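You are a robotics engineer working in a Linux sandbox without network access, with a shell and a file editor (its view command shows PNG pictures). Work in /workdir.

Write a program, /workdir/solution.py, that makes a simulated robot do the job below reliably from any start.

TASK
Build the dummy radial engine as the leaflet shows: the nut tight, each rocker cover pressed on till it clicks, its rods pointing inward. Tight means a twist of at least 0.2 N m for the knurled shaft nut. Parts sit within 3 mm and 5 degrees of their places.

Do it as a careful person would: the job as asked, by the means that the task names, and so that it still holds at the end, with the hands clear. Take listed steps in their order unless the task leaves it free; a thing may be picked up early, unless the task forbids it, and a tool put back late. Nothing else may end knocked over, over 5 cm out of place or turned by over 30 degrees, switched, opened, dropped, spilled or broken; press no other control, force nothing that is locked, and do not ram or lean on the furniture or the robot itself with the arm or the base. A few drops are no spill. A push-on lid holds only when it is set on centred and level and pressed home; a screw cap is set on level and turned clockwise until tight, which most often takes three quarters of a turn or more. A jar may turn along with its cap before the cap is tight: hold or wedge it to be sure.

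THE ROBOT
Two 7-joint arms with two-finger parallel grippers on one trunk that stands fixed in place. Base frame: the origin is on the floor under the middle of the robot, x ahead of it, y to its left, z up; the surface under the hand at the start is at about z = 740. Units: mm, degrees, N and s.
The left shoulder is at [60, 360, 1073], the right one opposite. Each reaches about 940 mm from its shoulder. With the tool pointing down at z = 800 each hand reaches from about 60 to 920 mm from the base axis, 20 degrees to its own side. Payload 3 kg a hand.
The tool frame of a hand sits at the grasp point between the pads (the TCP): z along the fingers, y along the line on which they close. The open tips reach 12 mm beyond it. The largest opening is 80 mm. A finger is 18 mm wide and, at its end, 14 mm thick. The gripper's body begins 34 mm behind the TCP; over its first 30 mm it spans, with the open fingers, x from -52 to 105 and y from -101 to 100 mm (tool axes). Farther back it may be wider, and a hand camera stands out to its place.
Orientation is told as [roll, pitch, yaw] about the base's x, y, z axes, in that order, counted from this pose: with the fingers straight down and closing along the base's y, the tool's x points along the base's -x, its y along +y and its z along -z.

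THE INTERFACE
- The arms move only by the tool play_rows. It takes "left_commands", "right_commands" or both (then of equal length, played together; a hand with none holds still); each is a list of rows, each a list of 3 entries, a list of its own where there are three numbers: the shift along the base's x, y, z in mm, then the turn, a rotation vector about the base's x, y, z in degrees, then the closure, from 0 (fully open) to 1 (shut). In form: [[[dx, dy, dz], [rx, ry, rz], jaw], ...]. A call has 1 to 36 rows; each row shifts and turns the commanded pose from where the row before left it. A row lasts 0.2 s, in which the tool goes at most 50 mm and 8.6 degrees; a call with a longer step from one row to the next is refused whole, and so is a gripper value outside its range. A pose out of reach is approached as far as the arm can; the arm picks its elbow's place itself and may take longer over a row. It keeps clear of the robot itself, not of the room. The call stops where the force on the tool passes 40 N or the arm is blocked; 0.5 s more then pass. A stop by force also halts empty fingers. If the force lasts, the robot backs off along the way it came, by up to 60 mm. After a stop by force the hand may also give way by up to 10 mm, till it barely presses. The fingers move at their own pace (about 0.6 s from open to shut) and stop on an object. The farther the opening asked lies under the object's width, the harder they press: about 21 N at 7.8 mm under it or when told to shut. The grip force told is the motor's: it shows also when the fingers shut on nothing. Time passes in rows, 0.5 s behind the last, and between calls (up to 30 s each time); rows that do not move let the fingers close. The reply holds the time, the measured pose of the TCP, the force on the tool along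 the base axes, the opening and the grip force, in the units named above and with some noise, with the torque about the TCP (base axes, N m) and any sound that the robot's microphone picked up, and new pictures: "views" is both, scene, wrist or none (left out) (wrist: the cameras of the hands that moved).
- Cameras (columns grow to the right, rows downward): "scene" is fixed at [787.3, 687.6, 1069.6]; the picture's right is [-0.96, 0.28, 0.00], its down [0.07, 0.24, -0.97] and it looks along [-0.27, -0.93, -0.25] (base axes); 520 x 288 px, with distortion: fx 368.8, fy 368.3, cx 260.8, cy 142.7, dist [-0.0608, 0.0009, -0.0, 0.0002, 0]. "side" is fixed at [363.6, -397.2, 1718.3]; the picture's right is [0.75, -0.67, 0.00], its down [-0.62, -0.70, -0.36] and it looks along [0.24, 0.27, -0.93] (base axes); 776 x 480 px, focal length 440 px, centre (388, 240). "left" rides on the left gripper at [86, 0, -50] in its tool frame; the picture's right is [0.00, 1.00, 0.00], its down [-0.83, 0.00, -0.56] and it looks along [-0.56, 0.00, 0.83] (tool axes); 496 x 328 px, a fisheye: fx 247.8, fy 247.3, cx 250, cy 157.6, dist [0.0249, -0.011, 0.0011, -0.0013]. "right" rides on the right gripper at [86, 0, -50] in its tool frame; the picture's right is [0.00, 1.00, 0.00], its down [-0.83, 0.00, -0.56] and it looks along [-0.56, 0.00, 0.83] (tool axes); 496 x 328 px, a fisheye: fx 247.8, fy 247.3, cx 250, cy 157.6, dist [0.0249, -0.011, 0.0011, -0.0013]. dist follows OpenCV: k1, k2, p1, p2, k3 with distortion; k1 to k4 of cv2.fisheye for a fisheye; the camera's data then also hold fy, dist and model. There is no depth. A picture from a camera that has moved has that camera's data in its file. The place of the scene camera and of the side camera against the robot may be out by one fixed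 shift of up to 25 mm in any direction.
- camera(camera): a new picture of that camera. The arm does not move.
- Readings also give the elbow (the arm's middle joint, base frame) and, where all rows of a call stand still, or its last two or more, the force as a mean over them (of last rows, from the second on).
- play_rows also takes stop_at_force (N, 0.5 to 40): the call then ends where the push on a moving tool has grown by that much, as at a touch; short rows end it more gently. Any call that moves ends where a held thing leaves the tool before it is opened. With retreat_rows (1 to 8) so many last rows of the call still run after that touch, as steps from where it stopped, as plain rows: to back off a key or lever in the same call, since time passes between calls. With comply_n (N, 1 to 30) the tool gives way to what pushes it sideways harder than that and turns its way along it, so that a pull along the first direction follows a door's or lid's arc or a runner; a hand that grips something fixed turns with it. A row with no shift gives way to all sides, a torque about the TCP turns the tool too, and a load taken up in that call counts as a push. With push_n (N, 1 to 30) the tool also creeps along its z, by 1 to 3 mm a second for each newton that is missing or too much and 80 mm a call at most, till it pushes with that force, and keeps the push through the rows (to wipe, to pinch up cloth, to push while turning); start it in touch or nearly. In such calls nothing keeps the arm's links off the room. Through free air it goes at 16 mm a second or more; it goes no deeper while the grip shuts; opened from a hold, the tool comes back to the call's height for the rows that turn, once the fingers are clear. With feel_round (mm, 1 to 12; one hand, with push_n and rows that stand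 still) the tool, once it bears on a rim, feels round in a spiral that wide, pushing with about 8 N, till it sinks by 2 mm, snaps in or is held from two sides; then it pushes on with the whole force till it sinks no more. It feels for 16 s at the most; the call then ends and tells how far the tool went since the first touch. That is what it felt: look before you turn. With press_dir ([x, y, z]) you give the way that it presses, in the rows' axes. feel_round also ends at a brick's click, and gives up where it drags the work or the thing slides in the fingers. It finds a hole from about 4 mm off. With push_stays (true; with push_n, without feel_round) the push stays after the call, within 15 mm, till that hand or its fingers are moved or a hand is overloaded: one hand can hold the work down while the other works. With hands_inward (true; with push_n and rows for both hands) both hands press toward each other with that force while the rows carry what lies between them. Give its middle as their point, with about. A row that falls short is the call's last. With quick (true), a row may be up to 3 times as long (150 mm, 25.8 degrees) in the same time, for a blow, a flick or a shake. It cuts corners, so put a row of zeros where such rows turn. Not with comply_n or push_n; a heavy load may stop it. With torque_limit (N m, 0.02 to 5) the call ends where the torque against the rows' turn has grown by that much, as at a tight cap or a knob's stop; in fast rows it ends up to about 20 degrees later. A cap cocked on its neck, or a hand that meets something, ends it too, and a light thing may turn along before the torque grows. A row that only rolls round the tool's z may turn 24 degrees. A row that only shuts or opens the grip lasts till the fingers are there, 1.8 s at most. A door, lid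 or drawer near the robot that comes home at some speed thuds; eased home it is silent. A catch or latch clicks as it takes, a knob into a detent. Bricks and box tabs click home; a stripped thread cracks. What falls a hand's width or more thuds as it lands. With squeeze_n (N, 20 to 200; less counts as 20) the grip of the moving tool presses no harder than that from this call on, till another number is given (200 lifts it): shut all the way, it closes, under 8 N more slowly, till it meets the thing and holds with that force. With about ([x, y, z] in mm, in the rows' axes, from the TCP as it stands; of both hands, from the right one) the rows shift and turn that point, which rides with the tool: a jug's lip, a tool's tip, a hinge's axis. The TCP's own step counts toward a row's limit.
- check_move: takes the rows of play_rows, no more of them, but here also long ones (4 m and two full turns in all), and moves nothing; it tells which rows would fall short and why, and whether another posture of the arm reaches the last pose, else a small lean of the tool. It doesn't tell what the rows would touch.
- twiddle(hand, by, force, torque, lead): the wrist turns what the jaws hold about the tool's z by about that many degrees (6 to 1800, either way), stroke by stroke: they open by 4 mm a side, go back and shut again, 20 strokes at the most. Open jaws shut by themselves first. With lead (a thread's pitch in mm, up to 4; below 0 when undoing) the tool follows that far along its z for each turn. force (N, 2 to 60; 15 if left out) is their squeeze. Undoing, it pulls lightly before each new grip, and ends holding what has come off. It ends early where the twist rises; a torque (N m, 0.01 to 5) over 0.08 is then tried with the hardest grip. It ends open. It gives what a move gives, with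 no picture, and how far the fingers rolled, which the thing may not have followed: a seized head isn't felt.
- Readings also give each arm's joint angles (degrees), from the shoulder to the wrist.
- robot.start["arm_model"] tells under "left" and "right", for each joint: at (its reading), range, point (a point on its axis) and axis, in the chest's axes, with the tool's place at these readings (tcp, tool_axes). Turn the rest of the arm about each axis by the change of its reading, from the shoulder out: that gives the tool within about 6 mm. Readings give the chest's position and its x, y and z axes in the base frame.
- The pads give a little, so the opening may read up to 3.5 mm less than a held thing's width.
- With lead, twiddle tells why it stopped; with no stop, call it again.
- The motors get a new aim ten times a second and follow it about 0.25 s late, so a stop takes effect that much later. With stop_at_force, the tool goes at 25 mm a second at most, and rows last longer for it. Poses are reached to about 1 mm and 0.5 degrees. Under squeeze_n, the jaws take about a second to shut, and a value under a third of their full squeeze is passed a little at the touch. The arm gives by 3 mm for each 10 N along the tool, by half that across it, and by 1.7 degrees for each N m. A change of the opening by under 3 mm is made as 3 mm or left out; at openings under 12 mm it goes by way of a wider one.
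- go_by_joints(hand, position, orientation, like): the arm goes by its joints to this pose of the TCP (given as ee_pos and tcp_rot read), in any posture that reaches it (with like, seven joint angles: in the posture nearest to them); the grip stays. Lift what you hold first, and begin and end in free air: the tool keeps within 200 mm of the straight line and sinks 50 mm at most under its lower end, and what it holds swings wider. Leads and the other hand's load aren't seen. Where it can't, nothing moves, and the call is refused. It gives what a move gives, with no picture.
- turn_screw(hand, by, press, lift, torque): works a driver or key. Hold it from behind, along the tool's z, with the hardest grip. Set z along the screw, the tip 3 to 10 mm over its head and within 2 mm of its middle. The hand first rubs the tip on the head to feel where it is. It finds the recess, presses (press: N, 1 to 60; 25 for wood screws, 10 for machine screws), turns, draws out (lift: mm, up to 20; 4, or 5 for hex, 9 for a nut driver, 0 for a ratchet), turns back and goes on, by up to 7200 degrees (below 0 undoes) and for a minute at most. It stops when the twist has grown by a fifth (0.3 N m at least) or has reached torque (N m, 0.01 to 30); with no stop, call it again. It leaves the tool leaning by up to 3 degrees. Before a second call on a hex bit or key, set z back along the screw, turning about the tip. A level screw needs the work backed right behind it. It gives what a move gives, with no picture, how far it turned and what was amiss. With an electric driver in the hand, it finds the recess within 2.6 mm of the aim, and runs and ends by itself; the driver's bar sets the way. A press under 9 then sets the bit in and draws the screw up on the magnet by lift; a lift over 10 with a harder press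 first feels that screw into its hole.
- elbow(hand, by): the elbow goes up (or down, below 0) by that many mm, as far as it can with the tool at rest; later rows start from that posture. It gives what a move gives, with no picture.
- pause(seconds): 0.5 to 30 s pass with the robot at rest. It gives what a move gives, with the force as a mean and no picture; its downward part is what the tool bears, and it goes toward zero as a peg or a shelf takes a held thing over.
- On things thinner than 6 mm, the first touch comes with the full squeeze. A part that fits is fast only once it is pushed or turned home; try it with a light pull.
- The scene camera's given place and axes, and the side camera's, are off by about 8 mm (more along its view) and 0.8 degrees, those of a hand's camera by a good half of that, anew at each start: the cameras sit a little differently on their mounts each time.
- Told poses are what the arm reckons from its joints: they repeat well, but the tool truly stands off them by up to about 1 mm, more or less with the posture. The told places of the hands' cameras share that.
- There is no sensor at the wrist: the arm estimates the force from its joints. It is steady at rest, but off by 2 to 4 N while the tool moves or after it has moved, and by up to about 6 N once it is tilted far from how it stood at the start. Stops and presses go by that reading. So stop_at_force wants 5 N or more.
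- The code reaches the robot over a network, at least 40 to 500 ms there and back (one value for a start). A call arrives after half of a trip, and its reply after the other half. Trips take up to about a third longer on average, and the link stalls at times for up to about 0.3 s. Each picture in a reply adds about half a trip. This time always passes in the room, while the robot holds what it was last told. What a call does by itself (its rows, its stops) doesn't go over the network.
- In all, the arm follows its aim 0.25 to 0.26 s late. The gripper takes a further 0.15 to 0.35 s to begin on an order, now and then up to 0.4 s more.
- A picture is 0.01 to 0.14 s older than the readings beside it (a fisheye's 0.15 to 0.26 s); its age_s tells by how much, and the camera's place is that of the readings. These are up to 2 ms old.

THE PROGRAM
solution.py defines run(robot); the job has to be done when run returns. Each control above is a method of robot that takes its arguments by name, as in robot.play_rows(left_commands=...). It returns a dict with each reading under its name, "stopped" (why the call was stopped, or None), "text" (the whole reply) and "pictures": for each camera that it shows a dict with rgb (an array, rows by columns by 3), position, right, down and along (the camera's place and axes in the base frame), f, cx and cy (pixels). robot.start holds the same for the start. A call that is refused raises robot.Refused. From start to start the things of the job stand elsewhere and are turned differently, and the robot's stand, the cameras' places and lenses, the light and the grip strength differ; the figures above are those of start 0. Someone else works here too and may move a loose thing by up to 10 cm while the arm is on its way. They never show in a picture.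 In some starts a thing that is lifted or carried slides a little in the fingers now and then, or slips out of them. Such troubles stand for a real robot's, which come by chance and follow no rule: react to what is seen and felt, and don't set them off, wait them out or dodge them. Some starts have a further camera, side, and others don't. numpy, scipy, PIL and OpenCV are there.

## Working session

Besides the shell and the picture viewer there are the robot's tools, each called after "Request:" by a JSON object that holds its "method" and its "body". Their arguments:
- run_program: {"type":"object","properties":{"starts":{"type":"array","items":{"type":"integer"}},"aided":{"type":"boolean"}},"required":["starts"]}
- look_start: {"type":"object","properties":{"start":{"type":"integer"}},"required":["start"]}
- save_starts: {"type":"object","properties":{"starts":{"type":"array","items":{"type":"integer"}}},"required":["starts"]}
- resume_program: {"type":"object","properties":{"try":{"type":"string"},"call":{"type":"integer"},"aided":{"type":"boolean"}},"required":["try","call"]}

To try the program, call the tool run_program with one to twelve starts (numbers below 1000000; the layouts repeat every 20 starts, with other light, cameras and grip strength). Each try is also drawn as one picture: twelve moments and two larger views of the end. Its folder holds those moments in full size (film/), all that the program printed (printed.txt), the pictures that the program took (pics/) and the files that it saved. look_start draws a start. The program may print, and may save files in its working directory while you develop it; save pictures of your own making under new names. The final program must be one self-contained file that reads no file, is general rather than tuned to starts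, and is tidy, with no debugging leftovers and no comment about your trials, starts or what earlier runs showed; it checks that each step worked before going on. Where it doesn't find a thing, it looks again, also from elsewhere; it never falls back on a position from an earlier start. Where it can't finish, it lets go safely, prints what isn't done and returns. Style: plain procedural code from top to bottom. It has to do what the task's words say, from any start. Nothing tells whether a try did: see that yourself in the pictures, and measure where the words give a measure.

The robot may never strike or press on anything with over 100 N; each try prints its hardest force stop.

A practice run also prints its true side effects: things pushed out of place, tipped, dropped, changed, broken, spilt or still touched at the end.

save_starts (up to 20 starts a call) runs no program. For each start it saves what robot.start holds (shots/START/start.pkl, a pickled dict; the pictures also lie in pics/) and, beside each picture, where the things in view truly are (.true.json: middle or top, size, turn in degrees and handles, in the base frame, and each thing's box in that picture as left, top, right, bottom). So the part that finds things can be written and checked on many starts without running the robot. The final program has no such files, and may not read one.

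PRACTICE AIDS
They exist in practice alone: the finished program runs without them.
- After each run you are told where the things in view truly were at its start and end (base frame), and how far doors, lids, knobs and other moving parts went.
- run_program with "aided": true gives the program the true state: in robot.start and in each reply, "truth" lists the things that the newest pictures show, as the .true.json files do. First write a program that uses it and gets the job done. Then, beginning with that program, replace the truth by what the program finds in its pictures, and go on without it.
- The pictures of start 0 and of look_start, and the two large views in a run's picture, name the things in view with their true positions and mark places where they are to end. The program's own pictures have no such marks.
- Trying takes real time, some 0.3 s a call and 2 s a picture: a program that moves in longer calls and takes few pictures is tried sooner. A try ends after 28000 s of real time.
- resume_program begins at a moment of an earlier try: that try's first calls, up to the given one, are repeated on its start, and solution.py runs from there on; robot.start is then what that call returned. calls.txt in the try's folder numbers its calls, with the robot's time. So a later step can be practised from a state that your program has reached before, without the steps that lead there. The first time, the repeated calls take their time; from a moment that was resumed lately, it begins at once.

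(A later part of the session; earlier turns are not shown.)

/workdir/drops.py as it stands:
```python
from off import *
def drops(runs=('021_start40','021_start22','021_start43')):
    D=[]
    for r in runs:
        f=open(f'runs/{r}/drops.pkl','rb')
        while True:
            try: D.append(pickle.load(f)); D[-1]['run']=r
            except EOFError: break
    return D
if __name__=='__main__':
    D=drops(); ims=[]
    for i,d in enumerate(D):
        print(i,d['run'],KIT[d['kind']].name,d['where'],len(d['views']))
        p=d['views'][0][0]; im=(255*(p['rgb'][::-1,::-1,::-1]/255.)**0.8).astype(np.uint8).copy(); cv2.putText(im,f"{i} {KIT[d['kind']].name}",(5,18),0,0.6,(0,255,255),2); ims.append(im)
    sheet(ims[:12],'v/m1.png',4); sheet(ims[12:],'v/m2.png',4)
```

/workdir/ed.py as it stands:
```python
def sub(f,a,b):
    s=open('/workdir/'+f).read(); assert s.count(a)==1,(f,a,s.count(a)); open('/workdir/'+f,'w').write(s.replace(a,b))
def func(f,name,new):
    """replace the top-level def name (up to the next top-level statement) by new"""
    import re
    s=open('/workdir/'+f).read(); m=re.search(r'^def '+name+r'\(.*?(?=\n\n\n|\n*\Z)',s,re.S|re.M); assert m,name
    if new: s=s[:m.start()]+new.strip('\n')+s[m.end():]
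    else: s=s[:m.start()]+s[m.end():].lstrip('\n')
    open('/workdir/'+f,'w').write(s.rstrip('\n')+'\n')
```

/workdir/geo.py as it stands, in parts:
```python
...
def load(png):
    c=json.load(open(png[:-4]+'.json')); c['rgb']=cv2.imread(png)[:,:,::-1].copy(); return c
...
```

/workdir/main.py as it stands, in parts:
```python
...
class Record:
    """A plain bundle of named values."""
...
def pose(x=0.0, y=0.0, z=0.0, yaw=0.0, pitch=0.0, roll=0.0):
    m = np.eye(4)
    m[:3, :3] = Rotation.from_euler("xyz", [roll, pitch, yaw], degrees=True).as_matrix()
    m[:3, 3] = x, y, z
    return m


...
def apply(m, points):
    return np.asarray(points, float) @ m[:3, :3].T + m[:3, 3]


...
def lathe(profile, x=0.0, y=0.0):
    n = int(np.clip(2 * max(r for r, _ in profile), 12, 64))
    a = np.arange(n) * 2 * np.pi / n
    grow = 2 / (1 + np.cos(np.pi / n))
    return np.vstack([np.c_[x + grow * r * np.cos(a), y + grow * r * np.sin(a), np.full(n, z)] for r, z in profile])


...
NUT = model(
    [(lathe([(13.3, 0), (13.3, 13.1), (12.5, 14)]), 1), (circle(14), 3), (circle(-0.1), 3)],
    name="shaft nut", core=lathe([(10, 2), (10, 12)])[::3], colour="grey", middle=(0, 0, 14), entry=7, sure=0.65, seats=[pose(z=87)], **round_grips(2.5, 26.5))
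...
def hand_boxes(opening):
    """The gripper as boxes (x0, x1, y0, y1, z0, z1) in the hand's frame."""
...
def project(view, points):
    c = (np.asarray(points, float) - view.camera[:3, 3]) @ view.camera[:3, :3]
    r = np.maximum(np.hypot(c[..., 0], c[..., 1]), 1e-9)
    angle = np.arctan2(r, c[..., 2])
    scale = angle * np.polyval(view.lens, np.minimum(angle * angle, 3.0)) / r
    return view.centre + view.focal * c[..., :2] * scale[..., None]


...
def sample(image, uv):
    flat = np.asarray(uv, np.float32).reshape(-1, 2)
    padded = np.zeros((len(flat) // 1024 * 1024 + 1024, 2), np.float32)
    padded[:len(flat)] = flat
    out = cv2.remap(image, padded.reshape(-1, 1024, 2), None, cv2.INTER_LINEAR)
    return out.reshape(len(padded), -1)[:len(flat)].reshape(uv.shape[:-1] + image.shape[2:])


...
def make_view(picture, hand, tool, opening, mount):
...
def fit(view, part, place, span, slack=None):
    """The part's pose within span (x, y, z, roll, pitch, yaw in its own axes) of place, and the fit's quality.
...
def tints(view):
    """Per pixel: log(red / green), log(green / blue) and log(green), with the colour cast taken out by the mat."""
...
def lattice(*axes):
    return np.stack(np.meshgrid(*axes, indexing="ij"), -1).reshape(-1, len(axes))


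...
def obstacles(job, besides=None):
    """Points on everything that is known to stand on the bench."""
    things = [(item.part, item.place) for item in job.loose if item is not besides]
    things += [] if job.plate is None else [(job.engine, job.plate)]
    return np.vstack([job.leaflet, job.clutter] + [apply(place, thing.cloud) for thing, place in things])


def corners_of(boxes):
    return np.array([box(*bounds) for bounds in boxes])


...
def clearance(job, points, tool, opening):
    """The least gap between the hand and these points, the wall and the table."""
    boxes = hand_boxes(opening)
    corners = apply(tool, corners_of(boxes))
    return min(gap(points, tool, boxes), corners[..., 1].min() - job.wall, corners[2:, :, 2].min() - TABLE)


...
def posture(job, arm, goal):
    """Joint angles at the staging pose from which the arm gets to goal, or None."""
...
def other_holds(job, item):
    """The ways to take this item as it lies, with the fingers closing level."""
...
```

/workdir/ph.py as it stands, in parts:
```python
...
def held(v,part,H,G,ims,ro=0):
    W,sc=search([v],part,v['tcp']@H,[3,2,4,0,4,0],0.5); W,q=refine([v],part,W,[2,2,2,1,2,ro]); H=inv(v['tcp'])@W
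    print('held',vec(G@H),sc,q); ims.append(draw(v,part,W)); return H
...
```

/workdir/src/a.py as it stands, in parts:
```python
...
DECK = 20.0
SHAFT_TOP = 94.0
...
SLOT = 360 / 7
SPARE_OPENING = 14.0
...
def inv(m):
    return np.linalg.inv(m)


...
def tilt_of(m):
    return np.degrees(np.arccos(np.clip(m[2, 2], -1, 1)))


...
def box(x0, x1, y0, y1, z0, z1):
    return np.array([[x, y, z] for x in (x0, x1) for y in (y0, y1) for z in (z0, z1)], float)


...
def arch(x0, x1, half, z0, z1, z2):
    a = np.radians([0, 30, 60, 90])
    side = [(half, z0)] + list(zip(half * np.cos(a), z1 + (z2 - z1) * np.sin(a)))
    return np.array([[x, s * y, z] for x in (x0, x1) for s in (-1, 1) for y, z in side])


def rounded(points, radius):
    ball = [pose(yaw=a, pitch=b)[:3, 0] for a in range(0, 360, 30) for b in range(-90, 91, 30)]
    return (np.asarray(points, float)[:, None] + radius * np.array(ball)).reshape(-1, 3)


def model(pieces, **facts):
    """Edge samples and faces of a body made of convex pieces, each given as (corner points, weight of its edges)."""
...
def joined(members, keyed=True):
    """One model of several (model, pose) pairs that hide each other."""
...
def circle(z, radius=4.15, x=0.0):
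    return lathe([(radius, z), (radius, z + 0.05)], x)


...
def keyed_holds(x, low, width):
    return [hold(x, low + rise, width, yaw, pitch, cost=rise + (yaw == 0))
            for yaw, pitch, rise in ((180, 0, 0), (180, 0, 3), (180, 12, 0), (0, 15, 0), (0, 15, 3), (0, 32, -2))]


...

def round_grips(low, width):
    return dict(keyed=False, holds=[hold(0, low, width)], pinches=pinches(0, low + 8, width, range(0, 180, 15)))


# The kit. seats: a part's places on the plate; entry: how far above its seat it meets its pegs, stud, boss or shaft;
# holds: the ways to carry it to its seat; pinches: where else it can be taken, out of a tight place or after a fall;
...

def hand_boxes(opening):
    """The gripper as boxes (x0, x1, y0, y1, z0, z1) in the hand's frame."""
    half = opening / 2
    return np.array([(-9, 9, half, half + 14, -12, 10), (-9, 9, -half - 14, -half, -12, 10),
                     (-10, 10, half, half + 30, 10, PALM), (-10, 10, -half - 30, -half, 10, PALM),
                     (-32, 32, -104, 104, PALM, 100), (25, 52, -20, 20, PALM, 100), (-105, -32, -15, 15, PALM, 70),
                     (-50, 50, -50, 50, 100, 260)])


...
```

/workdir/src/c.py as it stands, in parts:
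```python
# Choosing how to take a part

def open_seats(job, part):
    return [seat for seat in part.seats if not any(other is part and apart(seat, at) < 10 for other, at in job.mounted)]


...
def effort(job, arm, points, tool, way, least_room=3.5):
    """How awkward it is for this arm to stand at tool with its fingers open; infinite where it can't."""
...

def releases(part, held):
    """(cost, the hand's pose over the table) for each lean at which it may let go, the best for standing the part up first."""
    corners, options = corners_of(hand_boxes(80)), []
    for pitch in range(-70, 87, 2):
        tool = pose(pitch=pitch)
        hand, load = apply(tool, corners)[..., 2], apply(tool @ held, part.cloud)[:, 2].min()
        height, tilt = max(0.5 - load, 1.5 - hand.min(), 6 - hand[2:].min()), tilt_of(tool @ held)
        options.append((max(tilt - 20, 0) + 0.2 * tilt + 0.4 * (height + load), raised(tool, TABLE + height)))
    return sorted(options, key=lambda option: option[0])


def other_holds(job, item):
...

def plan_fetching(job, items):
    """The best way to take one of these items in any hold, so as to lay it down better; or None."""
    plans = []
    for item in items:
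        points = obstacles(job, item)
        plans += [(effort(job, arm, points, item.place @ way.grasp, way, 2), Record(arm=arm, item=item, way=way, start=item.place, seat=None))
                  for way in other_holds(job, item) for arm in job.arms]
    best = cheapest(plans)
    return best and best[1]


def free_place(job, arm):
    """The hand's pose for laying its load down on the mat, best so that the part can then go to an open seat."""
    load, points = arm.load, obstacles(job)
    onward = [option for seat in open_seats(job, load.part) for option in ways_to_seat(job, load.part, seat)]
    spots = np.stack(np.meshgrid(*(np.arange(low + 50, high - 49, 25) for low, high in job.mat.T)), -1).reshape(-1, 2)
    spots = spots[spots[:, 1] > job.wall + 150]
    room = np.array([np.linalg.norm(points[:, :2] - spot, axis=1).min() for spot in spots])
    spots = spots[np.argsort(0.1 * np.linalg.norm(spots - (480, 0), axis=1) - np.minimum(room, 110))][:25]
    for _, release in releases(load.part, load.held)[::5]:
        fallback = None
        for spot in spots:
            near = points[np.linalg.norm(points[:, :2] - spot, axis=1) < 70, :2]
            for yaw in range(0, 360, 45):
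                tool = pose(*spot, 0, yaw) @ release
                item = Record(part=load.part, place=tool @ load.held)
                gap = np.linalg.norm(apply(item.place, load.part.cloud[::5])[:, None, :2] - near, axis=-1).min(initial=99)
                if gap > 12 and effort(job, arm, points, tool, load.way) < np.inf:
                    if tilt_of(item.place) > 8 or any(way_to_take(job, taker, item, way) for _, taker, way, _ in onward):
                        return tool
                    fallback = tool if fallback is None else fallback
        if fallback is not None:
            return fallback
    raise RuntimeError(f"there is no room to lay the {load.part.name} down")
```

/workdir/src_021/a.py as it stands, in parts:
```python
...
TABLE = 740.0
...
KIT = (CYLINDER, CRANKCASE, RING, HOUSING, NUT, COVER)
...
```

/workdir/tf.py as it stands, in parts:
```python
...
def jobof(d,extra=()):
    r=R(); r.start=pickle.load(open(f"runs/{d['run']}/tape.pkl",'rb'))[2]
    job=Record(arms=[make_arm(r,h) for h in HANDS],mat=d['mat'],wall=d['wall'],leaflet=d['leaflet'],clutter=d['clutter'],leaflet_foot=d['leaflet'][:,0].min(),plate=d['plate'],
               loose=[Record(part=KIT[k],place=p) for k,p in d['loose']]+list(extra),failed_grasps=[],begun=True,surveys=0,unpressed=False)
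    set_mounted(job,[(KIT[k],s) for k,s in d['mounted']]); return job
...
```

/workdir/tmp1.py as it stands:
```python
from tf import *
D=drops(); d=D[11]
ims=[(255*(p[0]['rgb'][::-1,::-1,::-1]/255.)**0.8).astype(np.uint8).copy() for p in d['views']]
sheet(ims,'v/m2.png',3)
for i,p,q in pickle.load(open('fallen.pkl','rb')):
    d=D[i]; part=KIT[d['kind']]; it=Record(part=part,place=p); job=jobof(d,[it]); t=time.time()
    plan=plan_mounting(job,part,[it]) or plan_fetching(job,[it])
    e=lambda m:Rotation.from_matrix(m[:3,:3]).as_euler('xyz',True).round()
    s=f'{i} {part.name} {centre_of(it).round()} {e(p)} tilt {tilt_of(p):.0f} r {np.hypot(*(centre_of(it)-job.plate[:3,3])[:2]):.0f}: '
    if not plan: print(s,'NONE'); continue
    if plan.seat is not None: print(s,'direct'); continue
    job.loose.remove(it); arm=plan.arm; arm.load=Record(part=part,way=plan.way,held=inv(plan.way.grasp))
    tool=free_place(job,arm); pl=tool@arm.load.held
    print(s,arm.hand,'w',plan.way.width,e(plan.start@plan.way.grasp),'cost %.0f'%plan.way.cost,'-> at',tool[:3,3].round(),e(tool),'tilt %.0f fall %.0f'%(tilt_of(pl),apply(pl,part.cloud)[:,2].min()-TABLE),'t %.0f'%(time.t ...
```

```bash
cd /workdir; export OMP_NUM_THREADS=1 OPENBLAS_NUM_THREADS=1
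cat > tmp2.py <<'EOF'
from tf import *
D=drops()
e=lambda m:Rotation.from_matrix(m[:3,:3]).as_euler('xyz',True).round()
for i,p,q in pickle.load(open('fallen.pkl','rb')):
    if i not in (0,1,12,15,17,22): continue
    d=D[i]; part=KIT[d['kind']]; it=Record(part=part,place=p); job=jobof(d,[it])
    print(i,part.name,'plate',job.plate[:2,3],'leaflet',job.leaflet_foot,'mounted',len(job.mounted))
    pts=obstacles(job,it); rows=[]
    for way in other_holds(job,it):
        tool=p@way.grasp; b=hand_boxes(way.opening)
        g=[gap(pts,tool,b[k:k+1]) for k in range(len(b))]
        src={'leaf':gap(job.leaflet,tool,b),'eng':gap(apply(job.plate,job.engine.cloud),tool,b),'loose':min(gap(apply(o.place,o.part.cloud),tool,b) for o in job.loose if o is not it)}
        rows.append((clearance(job,pts,tool,way.opening),way.width,e(tool),round(tool[2,3]-TABLE),np.round(g).astype(int),{k:round(float(v),1) for k,v in src.items()},[posture(job,a,tool) is not None for a in job.arms]))
    for r in sorted(rows,key=lambda r:-r[0])[:10]: print('   %.1f'%r[0],*r[1:])
EOF
timeout 570 python3 tmp2.py
```

```text
0 cylinder plate [ 628.35 -131.19] leaflet 768.7 mounted 3
   2.5 28 [   0.   40. -136.] 38 [ 8  3 25 16 25 29 50 50] {'leaf': 50.0, 'eng': 2.5, 'loose': 37.9} [False, False]
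   0.9 28 [   0.   20. -136.] 38 [ 8  1 28 18 36 40 41 50] {'leaf': 50.0, 'eng': 0.9, 'loose': 44.4} [False, False]
   0.9 28 [  0. -20.  44.] 38 [ 1  8 18 28 36 41 22 50] {'leaf': 50.0, 'eng': 0.9, 'loose': 22.0} [False, True]
   0.4 28 [   0.  -10. -136.] 37 [ 5  0 25 19  9 49  8 38] {'leaf': 50.0, 'eng': 0.4, 'loose': 44.4} [False, True]
   0.0 28 [   0.    0. -136.] 36 [ 4  0 26 20 20 46 20 45] {'leaf': 50.0, 'eng': 0.0, 'loose': 43.2} [False, False]
   0.0 28 [   0.  -20. -136.] 38 [ 4  3 23 18  0 50  0 33] {'leaf': 50.0, 'eng': 0.0, 'loose': 45.9} [False, True]
   0.0 28 [   0.  -20. -136.] 38 [ 4  3 21 18  0 50  0 34] {'leaf': 50.0, 'eng': 0.0, 'loose': 47.2} [False, True]
   0.0 28 [   0.  -20. -136.] 38 [ 4  1 18 19  0 50  0 34] {'leaf': 50.0, 'eng': 0.0, 'loose': 48.6} [False, True]
   0.0 28 [ 0.  0. 44.] 36 [ 0  4 20 26 20 20 49 45] {'leaf': 50.0, 'eng': 0.0, 'loose': 43.2} [False, True]
   0.0 28 [  0. -10.  44.] 37 [ 0  6 19 28 28 31 40 50] {'leaf': 50.0, 'eng': 0.0, 'loose': 40.2} [False, True]
1 cylinder plate [ 628.35 -131.19] leaflet 768.7 mounted 3
   0.9 28 [0. 0. 8.] 16 [28 18 36 15  1 13  1 47] {'leaf': 12.5, 'eng': 0.9, 'loose': 50.0} [True, True]
   0.0 28 [ -0. -10.   8.] 17 [28 16 40 12  0 23  0 50] {'leaf': 23.4, 'eng': 0.0, 'loose': 50.0} [True, True]
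   0.0 28 [  0. -20.   8.] 18 [28 14 40 10  0 35  0 39] {'leaf': 27.7, 'eng': 0.0, 'loose': 50.0} [True, True]
   0.0 28 [  0. -20.   8.] 18 [31 12 37  7  0 38  0 36] {'leaf': 30.5, 'eng': 0.0, 'loose': 50.0} [True, True]
   0.0 28 [  0. -20.   8.] 18 [34  9 35  5  0 41  0 34] {'leaf': 33.3, 'eng': 0.0, 'loose': 50.0} [True, True]
   0.0 28 [-0. 20.  8.] 18 [30 19 31 23 13  0 26  8] {'leaf': 0.0, 'eng': 19.1, 'loose': 44.1} [False, False]
   0.0 28 [ 0. 40.  8.] 19 [28 17 23 22  0  0 50  0] {'leaf': 0.0, 'eng': 17.2, 'loose': 31.0} [False, False]
   0.0 28 [   0.    0. -172.] 16 [18 28 15 36  1  5  0 47] {'leaf': 0.0, 'eng': 0.9, 'loose': 50.0} [True, True]
   0.0 28 [   0.  -10. -172.] 17 [19 29 19 34 11 17  0 27] {'leaf': 0.0, 'eng': 10.6, 'loose': 50.0} [False, True]
   0.0 28 [   0.  -20. -172.] 18 [19 30 23 31 13 29  0  8] {'leaf': 0.0, 'eng': 19.1, 'loose': 44.1} [False, False]
12 rocker cover plate [632.24 -81.93] leaflet 820.58 mounted 12
   0.0 30 [  0.   0. -95.] 30 [ 0  1  0 16  0 15 15 44] {'leaf': 50.0, 'eng': 0.0, 'loose': 50.0} [True, True]
   0.0 30 [ -0. -10. -95.] 31 [ 0  1  0 19  0 21  8 46] {'leaf': 50.0, 'eng': 0.0, 'loose': 50.0} [True, False]
   0.0 30 [  0. -20. -95.] 32 [ 0  1  0 18  0 29  3 48] {'leaf': 50.0, 'eng': 0.0, 'loose': 50.0} [True, False]
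   0.0 30 [  0. -20. -95.] 32 [ 0  1  0 17  0 30  4 49] {'leaf': 50.0, 'eng': 0.0, 'loose': 50.0} [True, False]
   0.0 30 [  0. -20. -95.] 32 [ 0  1  0 15  0 31  5 50] {'leaf': 50.0, 'eng': 0.0, 'loose': 50.0} [True, False]
   0.0 30 [ -0.  20. -95.] 32 [ 0  1  0 13  0  6 32 50] {'leaf': 50.0, 'eng': 0.0, 'loose': 50.0} [True, True]
   0.0 30 [ 0.  0. 85.] 30 [ 1  0 16  0  0 15 15 44] {'leaf': 50.0, 'eng': 0.0, 'loose': 50.0} [True, True]
   0.0 30 [  0. -10.  85.] 31 [ 1  0 14  0  0 23 10 47] {'leaf': 50.0, 'eng': 0.0, 'loose': 50.0} [False, True]
   0.0 30 [  0. -20.  85.] 32 [ 1  0 13  0  0 32  9 50] {'leaf': 50.0, 'eng': 0.0, 'loose': 46.0} [False, True]
   0.0 30 [  0. -20.  85.] 32 [ 1  0 11  0  0 33 10 50] {'leaf': 50.0, 'eng': 0.0, 'loose': 44.2} [False, True]
15 rocker cover plate [632.24 -81.93] leaflet 820.58 mounted 12
   0.0 30 [  0.   0. 111.] 33 [ 0  0  0  0 11  9 24 41] {'leaf': 50.0, 'eng': 0.0, 'loose': 50.0} [False, True]
   0.0 30 [  0. -10. 111.] 35 [ 0  0  0  2 15 16 24 50] {'leaf': 47.1, 'eng': 0.0, 'loose': 50.0} [False, True]
   0.0 30 [  0. -20. 111.] 36 [ 0  0  0  5 14 21 24 50] {'leaf': 42.7, 'eng': 0.0, 'loose': 45.8} [False, True]
   0.0 30 [  0. -20. 111.] 36 [ 0  1  0  8 15 22 26 50] {'leaf': 41.9, 'eng': 0.0, 'loose': 45.3} [False, True]
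   0.0 30 [  0. -20. 111.] 36 [ 0  3  0 11 16 23 29 50] {'leaf': 41.0, 'eng': 0.0, 'loose': 44.9} [False, True]
   0.0 30 [ -0.  20. 111.] 36 [ 0  0  0  0  0  0 32 24] {'leaf': 50.0, 'eng': 0.0, 'loose': 50.0} [True, True]
   0.0 30 [  0.  40. 111.] 36 [ 0  0  0  0  0  0 31 15] {'leaf': 50.0, 'eng': 0.0, 'loose': 50.0} [False, True]
   0.0 30 [  0.   0. -69.] 33 [ 0  0  0  0 11 20 11 41] {'leaf': 50.0, 'eng': 0.0, 'loose': 50.0} [False, True]
   0.0 30 [  0. -10. -69.] 35 [ 0  0  0  1  5 25  4 31] {'leaf': 50.0, 'eng': 0.0, 'loose': 50.0} [True, True]
   0.0 30 [  0. -20. -69.] 36 [ 0  0  0  0  0 29  0 24] {'leaf': 50.0, 'eng': 0.0, 'loose': 50.0} [True, True]
17 cylinder plate [ 608.01 -132.26] leaflet 781.68 mounted 0
   0.1 65.7 [  0. -20.  61.] 24 [50  0 50 13 33 50 18 50] {'leaf': 50.0, 'eng': 0.1, 'loose': 17.8} [True, True]
   0.0 58 [   0.  -20. -119.] 17 [ 0 50  1 50  8 42  5 50] {'leaf': 50.0, 'eng': 0.0, 'loose': 32.9} [True, True]
   0.0 65.7 [ 0.  0. 61.] 22 [50  0 50  8 30 36 50 50] {'leaf': 50.0, 'eng': 0.0, 'loose': 49.7} [True, True]
   0.0 65.7 [  0. -10.  61.] 23 [50  0 50 12 33 44 36 50] {'leaf': 50.0, 'eng': 0.0, 'loose': 36.1} [True, True]
   0.0 65.7 [  0. -20.  61.] 24 [50  0 50 11 30 49 18 50] {'leaf': 50.0, 'eng': 0.0, 'loose': 17.9} [True, True]
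   0.0 65.7 [  0. -20.  61.] 24 [50  0 50 12 32 50 18 50] {'leaf': 50.0, 'eng': 0.0, 'loose': 17.9} [True, True]
   0.0 65.7 [-0. 20. 61.] 24 [50  0 50  4 17 19 50 50] {'leaf': 50.0, 'eng': 0.0, 'loose': 50.0} [True, True]
   0.0 65.7 [-0. 40. 61.] 25 [50  0 50  0  3  1 50 49] {'leaf': 50.0, 'eng': 0.0, 'loose': 50.0} [True, True]
   0.0 65.7 [   0.    0. -119.] 22 [ 0 50  8 50 30 50 36 50] {'leaf': 50.0, 'eng': 0.0, 'loose': 50.0} [True, False]
   0.0 65.7 [   0.  -10. -119.] 23 [ 0 50  6 50 25 50 22 50] {'leaf': 50.0, 'eng': 0.0, 'loose': 50.0} [True, False]
22 shaft nut plate [ 608.03 -132.71] leaflet 781.68 mounted 4
   0.0 26.5 [ 0.  0. 33.] 17 [ 0  0  7 15  9  2 37 50] {'leaf': 50.0, 'eng': 0.0, 'loose': 0.0} [False, True]
   0.0 26.5 [  0. -10.  33.] 19 [ 0  0  6 14 18 12 21 50] {'leaf': 50.0, 'eng': 0.0, 'loose': 0.0} [False, True]
   0.0 26.5 [  0. -20.  33.] 20 [ 0  0  5 13 21 21  3 50] {'leaf': 50.0, 'eng': 0.0, 'loose': 0.0} [False, True]
   0.0 26.5 [  0. -20.  33.] 20 [ 0  0  5 13 21 23  4 50] {'leaf': 50.0, 'eng': 0.0, 'loose': 0.0} [False, True]
   0.0 26.5 [  0. -20.  33.] 20 [ 0  0  5 14 21 24  4 50] {'leaf': 50.0, 'eng': 0.0, 'loose': 0.0} [False, True]
   0.0 26.5 [ 0. 20. 33.] 20 [ 0  0 11 18  0  0 44 50] {'leaf': 50.0, 'eng': 0.0, 'loose': 0.0} [False, True]
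   0.0 26.5 [ 0. 40. 33.] 20 [ 0  0  0 19  0  0 42 16] {'leaf': 50.0, 'eng': 0.0, 'loose': 0.0} [False, True]
   0.0 26.5 [   0.    0. -147.] 17 [ 0  0 15  7  9 34  2 50] {'leaf': 50.0, 'eng': 0.0, 'loose': 0.0} [False, True]
   0.0 26.5 [   0.  -10. -147.] 19 [ 0  0 17  9  0 37  0 50] {'leaf': 50.0, 'eng': 0.0, 'loose': 0.0} [False, True]
   0.0 26.5 [   0.  -20. -147.] 20 [ 0  0 18 11  0 40  0 50] {'leaf': 50.0, 'eng': 0.0, 'loose': 0.0} [False, True]
```

View /workdir/v/m2.png

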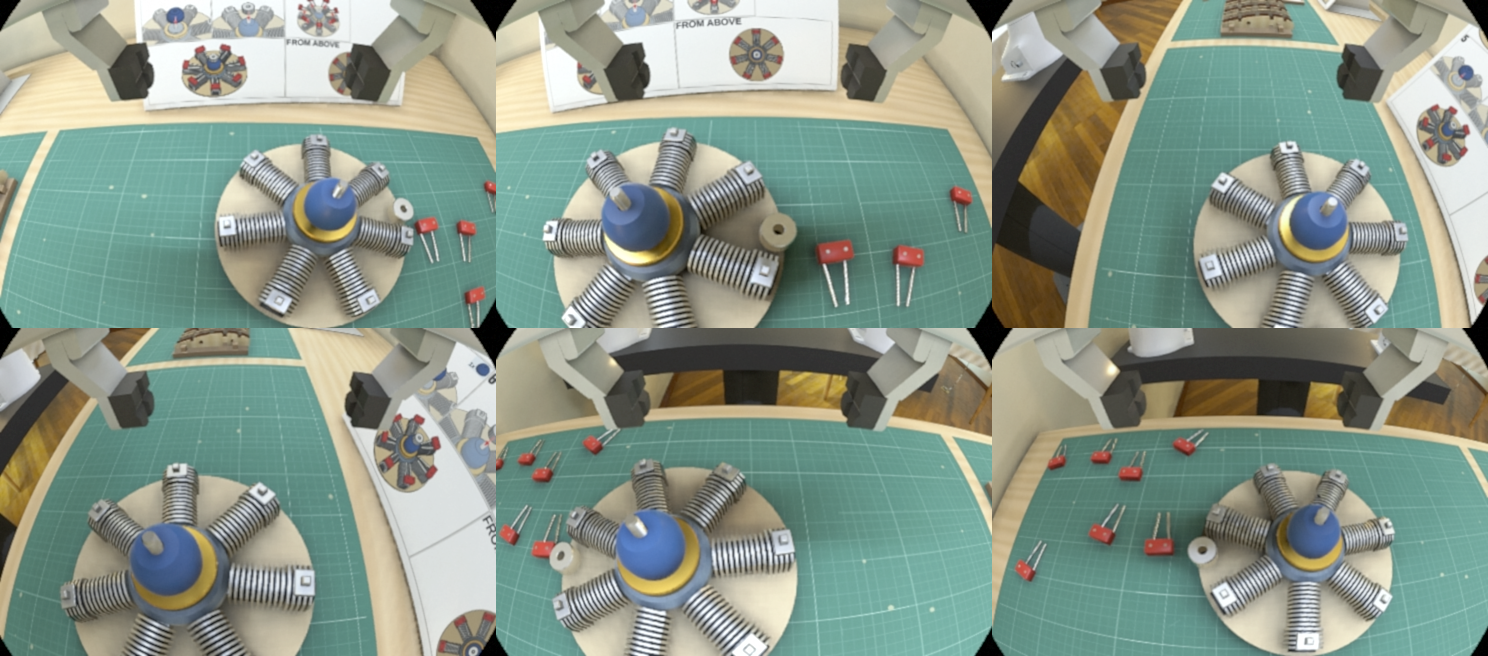

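```bash
cd /workdir; ls runs | tr '\n' ' '; grep -H -B3 "slipped" runs/0{18,19,20,21}*/log.txt | grep -v "fit " | cut -c1-210
```

```text
002_start0 003_start0 004_start19 004_start4 004_start6 005_start6 006_start0 006_start1 006_start2 006_start3 006_start4 006_start5 006_start6 006_start7 006_start8 006_start9 007_start10 007_start11 007_start12 007_start13 007_start14 007_start15 007_start16 007_start17 007_start18 007_start19 008_start19 009_start19 010_start19 011_start19 012_start19 013_start19 014_start19 015_start1 015_start10 015_start11 015_start12 015_start13 015_start14 015_start2 015_start3 015_start5 015_start7 015_start8 015_start9 016_start19 017_start19 018_start0 018_start19 018_start3 018_start5 019_start0 019_start19 019_start3 019_start5 020_start23 020_start28 020_start29 020_start39 021_start22 021_start40 021_start43 021_start45 runs/019_start19/log.txt-#263 566.7 r6 [420.6, 197.0, 914.6] [0.0, 0.0, -172.8] op 27.6 34.9 F [0.1, 1.2, -0.9] T 0.22  
runs/019_start19/log.txt-#264 568.7 rJ [506.5, 39.3, 918.8] [-0.2, 0.0, 135.5] op 0.0 26.8 F [1.8, -0.6, 0.7] T 0.05  STOP stopped (right hand): the held thing left the tool; the commanded pose is now the measu
runs/019_start19/log.txt-#265 569.8 r1 [504.3, 44.3, 918.7] [-0.2, 0.0, 136.1] op 0.0 26.7 F [1.3, -0.2, 0.7] T -0.02  
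runs/019_start19/log.txt:SAY Looking again: the cylinder slipped out of the fingers
--
runs/020_start28/log.txt-#94 226.5 r2 [510.7, 257.8, 755.9] [0.0, 0.0, -148.8] op 42.5 0.0 F [0.1, -0.7, -0.6] T 0.19  
runs/020_start28/log.txt-#95 228.1 r2 [510.6, 257.8, 755.7] [0.0, 0.0, -148.8] op 27.5 38.2 F [0.1, -0.6, -0.5] T 0.19  
runs/020_start28/log.txt-#96 229.7 r6 [511.0, 257.7, 855.2] [0.0, 0.0, -148.8] op 0.0 29.7 F [0.3, -1.1, -0.7] T 0.19  STOP stopped in row 4 (right hand): the held thing left the tool; the commanded pose is now
runs/020_start28/log.txt:SAY Looking again: the cylinder slipped out of the fingers
--
runs/020_start29/log.txt-#133 287.2 r6 [420.3, 70.2, 914.7] [0.1, 0.1, 177.4] op 26.8 39.2 F [0.2, -1.4, -0.4] T -0.11  
runs/020_start29/log.txt-#134 289.9 rJ [514.7, -180.9, 915.2] [0.1, -0.1, 81.7] op 0.0 26.3 F [0.2, 0.3, 0.4] T -0.08  STOP stopped (right hand): the held thing left the tool; the commanded pose is now the meas
runs/020_start29/log.txt-#135 290.9 r1 [514.7, -180.4, 915.2] [0.1, -0.1, 81.8] op 0.0 26.8 F [0.4, 1.2, -0.5] T 0.02  
runs/020_start29/log.txt:SAY Looking again: the cylinder slipped out of the fingers
--
runs/020_start29/log.txt-#316 706.6 r2 [426.2, 60.8, 772.7] [-0.1, -0.1, -60.0] op 53.8 0.1 F [1.2, 0.4, 1.2] T 0.02  
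runs/020_start29/log.txt-#317 708.8 r2 [426.3, 60.9, 773.0] [0.1, -0.1, -60.0] op 38.6 39.2 F [1.2, -0.1, 0.8] T -0.06  
runs/020_start29/log.txt-#318 710.5 r5 [426.2, 60.0, 915.6] [0.2, -0.1, -60.0] op 12.0 0.1 F [-0.3, 0.5, 1.0] T -0.06  STOP stopped in row 5 (right hand): the held thing left the tool; the commanded pose is now
runs/020_start29/log.txt:SAY Looking again: the crankcase front slipped out of the fingers
--
runs/020_start29/log.txt-#390 881.2 r2 [427.0, 61.7, 773.2] [-0.2, 0.0, -29.8] op 54.1 0.2 F [0.4, 0.2, 0.7] T -0.1  
runs/020_start29/log.txt-#391 883.4 r2 [427.0, 61.6, 773.3] [-0.2, 0.0, -29.8] op 37.8 39.0 F [0.5, 0.2, 0.7] T -0.1  
runs/020_start29/log.txt-#392 885.1 r5 [426.2, 61.6, 914.7] [0.0, -0.1, -29.7] op 15.8 0.0 F [0.9, -0.8, 0.1] T -0.21  STOP stopped in row 5 (right hand): the held thing left the tool; the commanded pose is now
runs/020_start29/log.txt:SAY Looking again: the crankcase front slipped out of the fingers
--
runs/021_start40/log.txt-#133 283.6 r6 [682.5, 68.7, 914.3] [0.0, 0.0, -142.5] op 27.5 33.8 F [-0.1, 0.4, -0.5] T 0.05  
runs/021_start40/log.txt-#134 285.3 rJ [798.2, -160.7, 918.2] [1.1, 0.8, 175.1] op 0.0 26.5 F [13.1, -34.0, 4.5] T -0.38  STOP stopped (right hand): the held thing left the tool; the commanded pose is now the m
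runs/021_start40/log.txt-#135 286.2 r1 [789.9, -141.1, 916.7] [0.4, 0.0, 176.5] op 0.0 26.1 F [0.9, -1.5, 1.5] T -0.05  
runs/021_start40/log.txt:SAY mishap the cylinder slipped out of the fingers
--
runs/021_start43/log.txt-#66 139.2 r2 [435.9, -115.8, 755.9] [0.0, 0.0, 164.6] op 42.0 0.1 F [-1.7, -0.4, -2.6] T 0.11  
runs/021_start43/log.txt-#67 140.9 r2 [435.9, -115.9, 756.0] [0.0, 0.0, 164.6] op 27.5 30.7 F [-1.7, -0.3, -2.6] T 0.1  
runs/021_start43/log.txt-#68 142.6 r6 [435.6, -116.4, 892.2] [0.0, 0.0, 164.5] op 0.0 22.1 F [-1.6, 2.0, -1.6] T -0.03  STOP stopped in row 5 (right hand): the held thing left the tool; the commanded pose is no
runs/021_start43/log.txt:SAY mishap the cylinder slipped out of the fingers
--
runs/021_start43/log.txt-#172 354.8 r6 [507.2, 222.6, 914.7] [0.2, -0.2, 160.5] op 27.5 30.9 F [1.0, 2.4, -1.0] T 0.01  
runs/021_start43/log.txt-#173 358.4 rJ [541.0, 38.2, 918.6] [0.0, -0.2, 31.1] op 0.0 24.7 F [-1.4, -0.9, -1.4] T -0.03  STOP stopped (right hand): the held thing left the tool; the commanded pose is now the mea
runs/021_start43/log.txt-#174 359.3 r1 [540.9, 38.8, 918.4] [0.0, -0.2, 31.1] op 0.0 24.1 F [-1.8, 1.4, -0.8] T -0.04  
runs/021_start43/log.txt:SAY mishap the cylinder slipped out of the fingersgrep: runs/018*/log.txt: No such file or directory
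```

```bash
cd /workdir; export OMP_NUM_THREADS=1 OPENBLAS_NUM_THREADS=1
cat > tmp2.py <<'EOF'
from tf import *
D=drops()
for i,p,q in pickle.load(open('fallen.pkl','rb'))+[(11,None,0)]:
    if i not in (6,22,11,0,20): continue
    d=D[i]; part=KIT[d['kind']]; V=[make_view(*r) for r in d['views']]
    if p is None:
        best=max(((fit(V[1],NUT,d['plate']@pose(yaw=a)@pose(92,0,20),(10,10,2,0,0,0))) for a in range(0,360,8)),key=lambda t:t[1]); p=best[0]; print(best[1],p[:3,3])
    for v in V:
        T=tints(v); a=sample(T,project(v,apply(p,part.core))); b=sample(T,project(v,apply(d['plate'],lathe([(92,20)]))))
        print(i,part.name,np.median(a,0),'sum',np.percentile(a[:,0]+a[:,1],[10,50,90]),'| plate',np.median(b,0))
EOF
python3 tmp2.py; python3 -c "
from off import *
for p in KIT: print(p.name,len(p.cloud))"
```

```text
0 cylinder [0.03 0.08 4.71] sum [0.01 0.1  0.43] | plate [0.12 0.28 5.11]
0 cylinder [0.07 0.18 4.34] sum [0.11 0.26 0.29] | plate [0.1  0.26 5.01]
0 cylinder [0. 0. 0.] sum [0.  0.  0.2] | plate [0.12 0.27 5.12]
0 cylinder [0. 0. 0.] sum [0. 0. 0.] | plate [0.12 0.28 5.2 ]
0 cylinder [0.04 0.09 4.44] sum [0.1  0.14 0.28] | plate [0.12 0.28 4.99]
0 cylinder [0.06 0.19 4.42] sum [0.19 0.25 0.29] | plate [0.11 0.27 5.24]
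6 shaft nut [0.01 0.06 5.2 ] sum [-0.01  0.08  0.1 ] | plate [0.09 0.26 5.2 ]
6 shaft nut [-0.02  0.    5.46] sum [-0.04 -0.01  0.02] | plate [0.   0.02 3.56]
6 shaft nut [-0.03 -0.    5.53] sum [-0.04 -0.03  0.01] | plate [0.08 0.25 5.07]
6 shaft nut [0.01 0.04 5.09] sum [0.03 0.05 0.07] | plate [0.09 0.24 5.01]
6 shaft nut [0.04 0.11 4.96] sum [0.07 0.13 0.16] | plate [0. 0. 0.]
6 shaft nut [0.01 0.06 5.05] sum [-0.02  0.07  0.09] | plate [0. 0. 0.]
20 crankcase front [-0.08 -0.03  4.85] sum [-0.15 -0.11  0.13] | plate [0.12 0.28 5.17]
20 crankcase front [-0.06 -0.02  4.6 ] sum [-0.11 -0.09 -0.01] | plate [0.11 0.26 4.99]
20 crankcase front [0. 0. 0.] sum [0. 0. 0.] | plate [0.11 0.26 5.14]
20 crankcase front [0. 0. 0.] sum [0. 0. 0.] | plate [0.12 0.26 5.11]
20 crankcase front [-0.09 -0.04  4.84] sum [-0.15 -0.13  0.14] | plate [0.12 0.27 5.09]
20 crankcase front [-0.07  0.    4.45] sum [-0.12 -0.07 -0.01] | plate [0.12 0.27 5.13]
22 shaft nut [0.05 0.21 4.94] sum [0.12 0.23 0.35] | plate [0.1  0.26 5.14]
22 shaft nut [-0.04  0.07  4.69] sum [-0.19  0.04  0.17] | plate [0.04 0.09 3.84]
22 shaft nut [-0.02  0.13  4.97] sum [-0.14  0.09  0.18] | plate [0.1  0.26 5.28]
22 shaft nut [0.02 0.11 5.14] sum [0.06 0.11 0.19] | plate [0.1  0.26 5.02]
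22 shaft nut [0.04 0.21 4.93] sum [-0.12  0.17  0.34] | plate [0.11 0.27 5.11]
22 shaft nut [0.02 0.13 5.04] sum [0.06 0.16 0.23] | plate [0.09 0.24 5.29]
0.804794717176298 [ 636.18 -177.8   759.46]
11 shaft nut [0.06 0.14 5.31] sum [0.19 0.19 0.42] | plate [0.11 0.26 5.15]
11 shaft nut [0.13 0.35 4.92] sum [0.46 0.48 0.49] | plate [0.08 0.24 4.92]
11 shaft nut [0. 0. 0.] sum [0. 0. 0.] | plate [0.11 0.24 5.08]
11 shaft nut [0. 0. 0.] sum [0. 0. 0.] | plate [0.09 0.23 4.74]
11 shaft nut [0.09 0.18 5.24] sum [0.24 0.27 0.43] | plate [0.1  0.23 4.82]
11 shaft nut [0.07 0.14 5.06] sum [0.15 0.2  0.37] | plate [0.11 0.25 5.08]
cylinder 879
crankcase front 704
ignition ring 336
gear housing 436
shaft nut 174
rocker cover 284
```

```bash
cd /workdir; export OMP_NUM_THREADS=1 OPENBLAS_NUM_THREADS=1
rm -rf src_022; cp -r src src_022
python3 - <<'EOF'
from ed import *
func('src/a.py','hold','''
def hold(x, low, width, yaw=0.0, pitch=0.0, cost=0.0):
    """A way to take a part: the pads over its point x, the fingertips at the height low, width between them."""
    lean = np.radians(abs(pitch))
    grasp = pose(x, 0, low + 6 * np.cos(lean) + 9 * np.sin(lean), yaw) @ pose(pitch=pitch) @ pose(z=6)
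    return Record(grasp=grasp, width=width, opening=width + SPARE_OPENING, cost=cost + abs(pitch) / 5)
''')
func('src/a.py','pinches','')
func('src/a.py','round_grips','')
s=open('/workdir/src/a.py').read()
a=s.index('# The kit. seats'); b=s.index('def hand_boxes')
s=s[:a]+'''# The kit. core: points inside a part's coloured body; middle: where its colour or bore shows from above; seats: its
# places on the plate; entry: how far above its seat it meets its pegs, stud, boss or shaft; holds: the ways to carry
# it to its seat; keyed: whether its turn about the upright matters; sure: the least quality of a fit that counts.

SPOKES = [pose(yaw=k * SLOT) for k in range(7)]
RIM = model([(circle(DECK, 100), 0.5)], keyed=False)
HUB = model(
    [(lathe([(29, DECK), (29, 28)]), 0.5), (lathe([(4, 28), (4, SHAFT_TOP)]), 0.5)]
    + [(apply(spoke, lathe([(2, DECK), (2, DECK + 6)], r)), 3) for spoke in SPOKES for r in (52, 80)], colour="grey")
PLATE = joined([(RIM, np.eye(4)), (HUB, np.eye(4))])
CYLINDER = model(
    [(arch(-49.2, 8.7, 10.9, 0, 8.8, 19), 1), (box(-57, -49.2, -8.7, 8.7, 0.5, 7.7), 2),
     (np.vstack([box(-7.2, 6.8, -8.9, 8.9, 18.7, 23.6), box(-6.7, 6.3, -8.4, 8.4, 18.7, 24.1)]), 2),
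     (np.vstack([box(-3, 3, -3, 3, 24.1, 29.1), box(-2, 2, -2, 2, 24.1, 30.1)]), 1.5),
     (circle(-0.1, 2.3, -35), 2), (circle(-0.1, 2.3, -7), 2)]
    + [(arch(3.8 * i - 49.2, 3.8 * i - 47.3, 14, 0.6, 11.3, 22.2), 1 if i == 0 else 0.05) for i in range(10)]
    + [(arch(3.8 * i - 49.2, 3.8 * i - 47.3, 15.9, 0.6, 12.9, 23.7), 1 if i == 14 else 0.05) for i in range(10, 15)],
    name="cylinder", colour="grey", core=np.vstack([box(-45, 5, -8, 8, 3, 16), box(-28, -12, -9, 9, 3, 16)]),
    middle=(-21, 0, 14), seats=[spoke @ pose(87, 0, DECK) for spoke in SPOKES], entry=6,
    holds=keyed_holds(-21, 4, 28), keyed=True, sure=0.45)
CRANKCASE = model(
    [(lathe([(37, 0), (37, 9), (33, 14)]), 1), (lathe([(20, 14), (20, 27), (19, 28)]), 1),
     (circle(28), 6), (circle(-0.1), 6)],
    name="crankcase front", colour="grey", core=np.vstack([lathe([(33, 4)])[::6], lathe([(16, 22)])[::6]]),
    middle=(0, 0, 28), seats=[pose(z=28)], entry=66, holds=[hold(0, 16.5, 40)], keyed=False, sure=0.55)
RING = model(
    [(lathe([(29.5, 0), (29.5, 8), (28.6, 9)]), 1), (circle(9, 20.45), 2)],
    name="ignition ring", colour="yellow", core=lathe([(25, 3), (25, 6)])[::7],
    middle=(0, 0, 6), seats=[pose(z=42)], entry=14, holds=[hold(0, 2, 59)], keyed=False, sure=0.55)
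HOUSING = model(
    [(lathe([(22, 0), (22, 4), (21, 10), (18.5, 16.5), (15.8, 21), (13.1, 24)]), 1),
     (circle(24), 4), (circle(-0.1), 4)],
    name="gear housing", colour="blue", core=lathe([(18, 3), (11, 20)])[::5],
    middle=(0, 0, 12), seats=[pose(z=56)], entry=38, holds=[hold(0, 2, 44)], keyed=False, sure=0.6)
NUT = model(
    [(lathe([(13.3, 0), (13.3, 13.1), (12.5, 14)]), 1), (circle(14), 3), (circle(-0.1), 3)],
    name="shaft nut", colour="grey", core=lathe([(10, 2), (10, 12)])[::3],
    middle=(0, 0, 14), seats=[pose(z=87)], entry=7, holds=[hold(0, 2.5, 26.5)], keyed=False, sure=0.65)
COVER = model(
    [(rounded(box(-6, 6, -13, 13, 2, 10), 2), 1), (box(-3.2, 3.2, -3.2, 3.2, -0.1, -0.05), 2)]
    + [(lathe([(1.55, 12), (1.55, 12.7)], 0, y), 3) for y in (-8, 8)]
    + [(rounded([[-8, 9.3 * side, 2.5], [-43.5, 5.2 * side, 2.5]], 1.35), 0.4) for side in (-1, 1)],
    name="rocker cover", colour="red", core=box(-5, 5, -12, 12, 3, 9),
    middle=(0, 0, 7), seats=[spoke @ pose(87, 0, DECK + 24.3) for spoke in SPOKES], entry=4,
    holds=keyed_holds(0, 2, 30) + [hold(0, 5.5, 16, yaw, cost=6) for yaw in (90, 270)], keyed=True, sure=0.6)
KIT = (CYLINDER, CRANKCASE, RING, HOUSING, NUT, COVER)


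'''+s[b:]
open('/workdir/src/a.py','w').write(s)

func('src/c.py','releases','''
def releases(part, held):
    """The costs and the hand's poses over the table for the leans at which it may let go; an upright part costs least."""
    up = LEANS[:, 2, :3].T
    hand, load = corners_of(hand_boxes(80)) @ up, (apply(held, part.cloud) @ up).min(0)
    height = np.max([0.5 - load, 1.5 - hand.min((0, 1)), 6 - hand[2:].min((0, 1))], axis=0)
    tilt = np.degrees(np.arccos(np.clip(held[:3, 2] @ up, -1, 1)))
    tools = LEANS.copy()
    tools[:, 2, 3] = TABLE + height
    return np.maximum(tilt - 20, 0) + 0.2 * tilt + 0.4 * (height + load), tools
''')
sub('src/c.py','# Choosing how to take a part\n','# Choosing how to take a part\n\nLEANS = np.array([pose(pitch=pitch) for pitch in range(-70, 87, 2)])\n\n')
func('src/c.py','other_holds','''
def pinch(points):
    """Where the pads meet these points (hand's frame): the middle, the width, and how firm that is (0 is best); or None."""
    off_pad = np.max([np.abs(points[:, 0]) - 8, -9 - points[:, 2], points[:, 2] - 5], axis=0)
    faced, nearby = points[off_pad < 0], points[off_pad < 4, 1]
    if len(faced) < 10 or np.ptp(faced[:, 1]) < 10:
        return None
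    low, high = faced[:, 1].min(), faced[:, 1].max()
    one, other = faced[faced[:, 1] < low + 0.7, ::2], faced[faced[:, 1] > high - 0.7, ::2]
    skew = np.linalg.norm(np.max([one.min(0) - other.max(0), other.min(0) - one.max(0), [0, 0]], axis=0)) / (high - low)
    taper = (np.ptp(nearby) - high + low) / 8
    return ((low + high) / 2, high - low, skew + taper) if skew < 0.5 and taper < 0.7 else None


def other_holds(item):
    """The ways to take this item as it lies, with the fingers closing level, the best first."""
    part, own, ways = item.part, apply(item.place, item.part.cloud), []
    centre = apply(item.place, part.core.mean(0))
    lowest = max(apply(item.place, part.core)[:, 2].min() - 4, TABLE + 2)
    for pitch, aside, rise in lattice((-20, -10, 0, 20, 40), (-14, -6, 0, 6, 14), (0, 3.5, 7, 14)):
        lean = hold(aside, lowest + rise, 0, 0, pitch)
        for yaw in range(0, 360, 10):
            tool = pose(*centre[:2], 0, yaw) @ lean.grasp
            met = pinch(apply(inv(tool), own))
            if met:
                tool, width = tool @ pose(y=met[0]), met[1]
                cost = lean.cost + abs(aside) / 3 + rise / 2 + 30 * met[2] + max(width - 60, 0) / 2
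                if tilt_of(item.place) > 8:
                    cost += releases(part, inv(tool) @ item.place)[0].min()
                ways += [Record(grasp=inv(item.place) @ tool, width=width, opening=min(width + spare, 80), cost=cost + extra)
                         for spare, extra in ((SPARE_OPENING, 0), (6, 8)) if width < 76]
    return sorted(ways, key=lambda way: way.cost)
''')
func('src/c.py','plan_fetching','''
def plan_fetching(job, items):
    """The best way to take one of these items in any hold, so as to lay it down better; or None."""
    least, best = np.inf, None
    for item in items:
        points, own = obstacles(job, item), apply(item.place, item.part.cloud)
        for way in other_holds(item):
            tool = item.place @ way.grasp
            if way.cost + 2 < least and gap(own, tool, hand_boxes(way.opening)) > 1:
                for arm in job.arms:
                    cost = effort(job, arm, points, tool, way, 2)
                    if cost < least:
                        least, best = cost, Record(arm=arm, item=item, way=way, start=item.place, seat=None)
    return best
''')
sub('src/c.py','''    for _, release in releases(load.part, load.held)[::5]:
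''','''    costs, tools = releases(load.part, load.held)
    for release in tools[np.argsort(costs)[::5]]:
''')
EOF
sed -i 's/^ims=.*//; s/^sheet(.*//' tmp1.py; timeout 570 python3 tmp1.py
```

```text
0 cylinder [ 635. -219.  774.] [  -0.   -0. -136.] tilt 0 r 88:  right w 28.669242769859807 [  0. -10.  40.] cost 11 -> at [428. -79. 760.] [  0. -10.   0.] tilt 0 fall 0 t 9
1 cylinder [739. -45. 754.] [0. 0. 8.] tilt 0 r 141:  right w 31.52469687245687 [ 0.  0. 10.] cost 7 -> at [428. -79. 762.] [0. 0. 0.] tilt 0 fall 0 t 4
2 cylinder [540. -17. 754.] [   0.    0. -124.] tilt 0 r 145:  direct
3 cylinder [ 609. -126.  782.] [  0.   0. -85.] tilt 1 r 20:  right w 58.235874142808115 [   0.   40. -170.] cost 17 -> at [478.  21. 758.] [ 0. 40.  0.] tilt 1 fall 0 t 5
4 gear housing [463. 173. 752.] [0. 0. 0.] tilt 0 r 347:  direct
5 ignition ring [ 606. -345.  753.] [ 10. -13.   1.] tilt 16 r 215:  right w 59.43818312045505 [ 0.  0. 20.] cost 3 -> at [478.  21. 754.] [0. 4. 0.] tilt 12 fall 1 t 3
6 shaft nut [ 546. -367.  754.] [ 0.  0. -0.] tilt 0 r 250:  direct
8 rocker cover [ 603. -345.  757.] [ 34.  28. -50.] tilt 43 r 215:  right w 55.30883780403235 [ 0.  0. 50.] cost 14 -> at [478.  21. 758.] [ 0. 40.  0.] tilt 17 fall 0 t 2
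9 rocker cover [ 508. -203.  747.] [  0.   0. -37.] tilt 0 r 141:  direct
10 rocker cover [ 691. -245.  756.] [89.  1. 40.] tilt 89 r 130:  right w 53.41412387912362 [  0. -20. 120.] cost 14 -> at [478.  21. 766.] [ 0. 52.  0.] tilt 20 fall 13 t 1
12 rocker cover [554. -78. 768.] [-180.   28.   85.] tilt 152 r 79:  NONE
13 rocker cover [ 504. -149.  747.] [   0.    0. -118.] tilt 0 r 144:  direct
14 rocker cover [518. -53. 747.] [  0.   0. -59.] tilt 0 r 118:  right w 32.43874202731834 [  0. -10. -30.] cost 2 -> at [474.  65. 756.] [  0. -10.   0.] tilt 0 fall 0 t 4
15 rocker cover [ 700. -125.  766.] [ -2.   0. 111.] tilt 2 r 80:  NONE
16 rocker cover [772.  60. 747.] [   0.    0. -106.] tilt 0 r 199:  direct
17 cylinder [ 472. -135.  753.] [-131.   -5.  -29.] tilt 131 r 136:  right w 63.712864944689045 [   0.  -10. -150.] cost 51 -> at [424. -79. 788.] [  0.  76. 180.] tilt 51 fall 17 t 3
18 cylinder [ 455. -284.  752.] [141.  -5. -23.] tilt 140 r 215:  right w 58.14986231791812 [  0. -20.  70.] cost 50 -> at [424. -54. 788.] [ 0. 76. 45.] tilt 45 fall 16 t 2
19 cylinder [547.  40. 754.] [   0.    0. -150.] tilt 0 r 183:  direct
20 crankcase front [ 583. -269.  768.] [ 0.  0. -0.] tilt 0 r 138:  direct
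21 gear housing [ 502. -299.  760.] [ -1. -13.   0.] tilt 13 r 198:  right w 44.009581143904086 [0. 0. 0.] cost 3 -> at [449.  21. 755.] [ 0. 10.  0.] tilt 3 fall 6 t 2
22 shaft nut [ 619. -249.  753.] [ 94. -69. -62.] tilt 92 r 116:  right w 26.497369475014864 [  0. -20.  30.] cost 25 -> at [449.  21. 766.] [ 0. 52.  0.] tilt 20 fall 24 t 3
23 ignition ring [653. 110. 746.] [0. 0. 0.] tilt 0 r 247:  direct
24 rocker cover [738. -92. 745.] [-180.    2.  156.] tilt 177 r 136:  right w 31.840773830369926 [ 0.  0. 10.] cost 106 -> at [449.  21. 788.] [ 0. 76.  0.] tilt 106 fall 2 t 7
25 rocker cover [ 489. -204.  747.] [  0.   0. 147.] tilt 0 r 139:  direct
```

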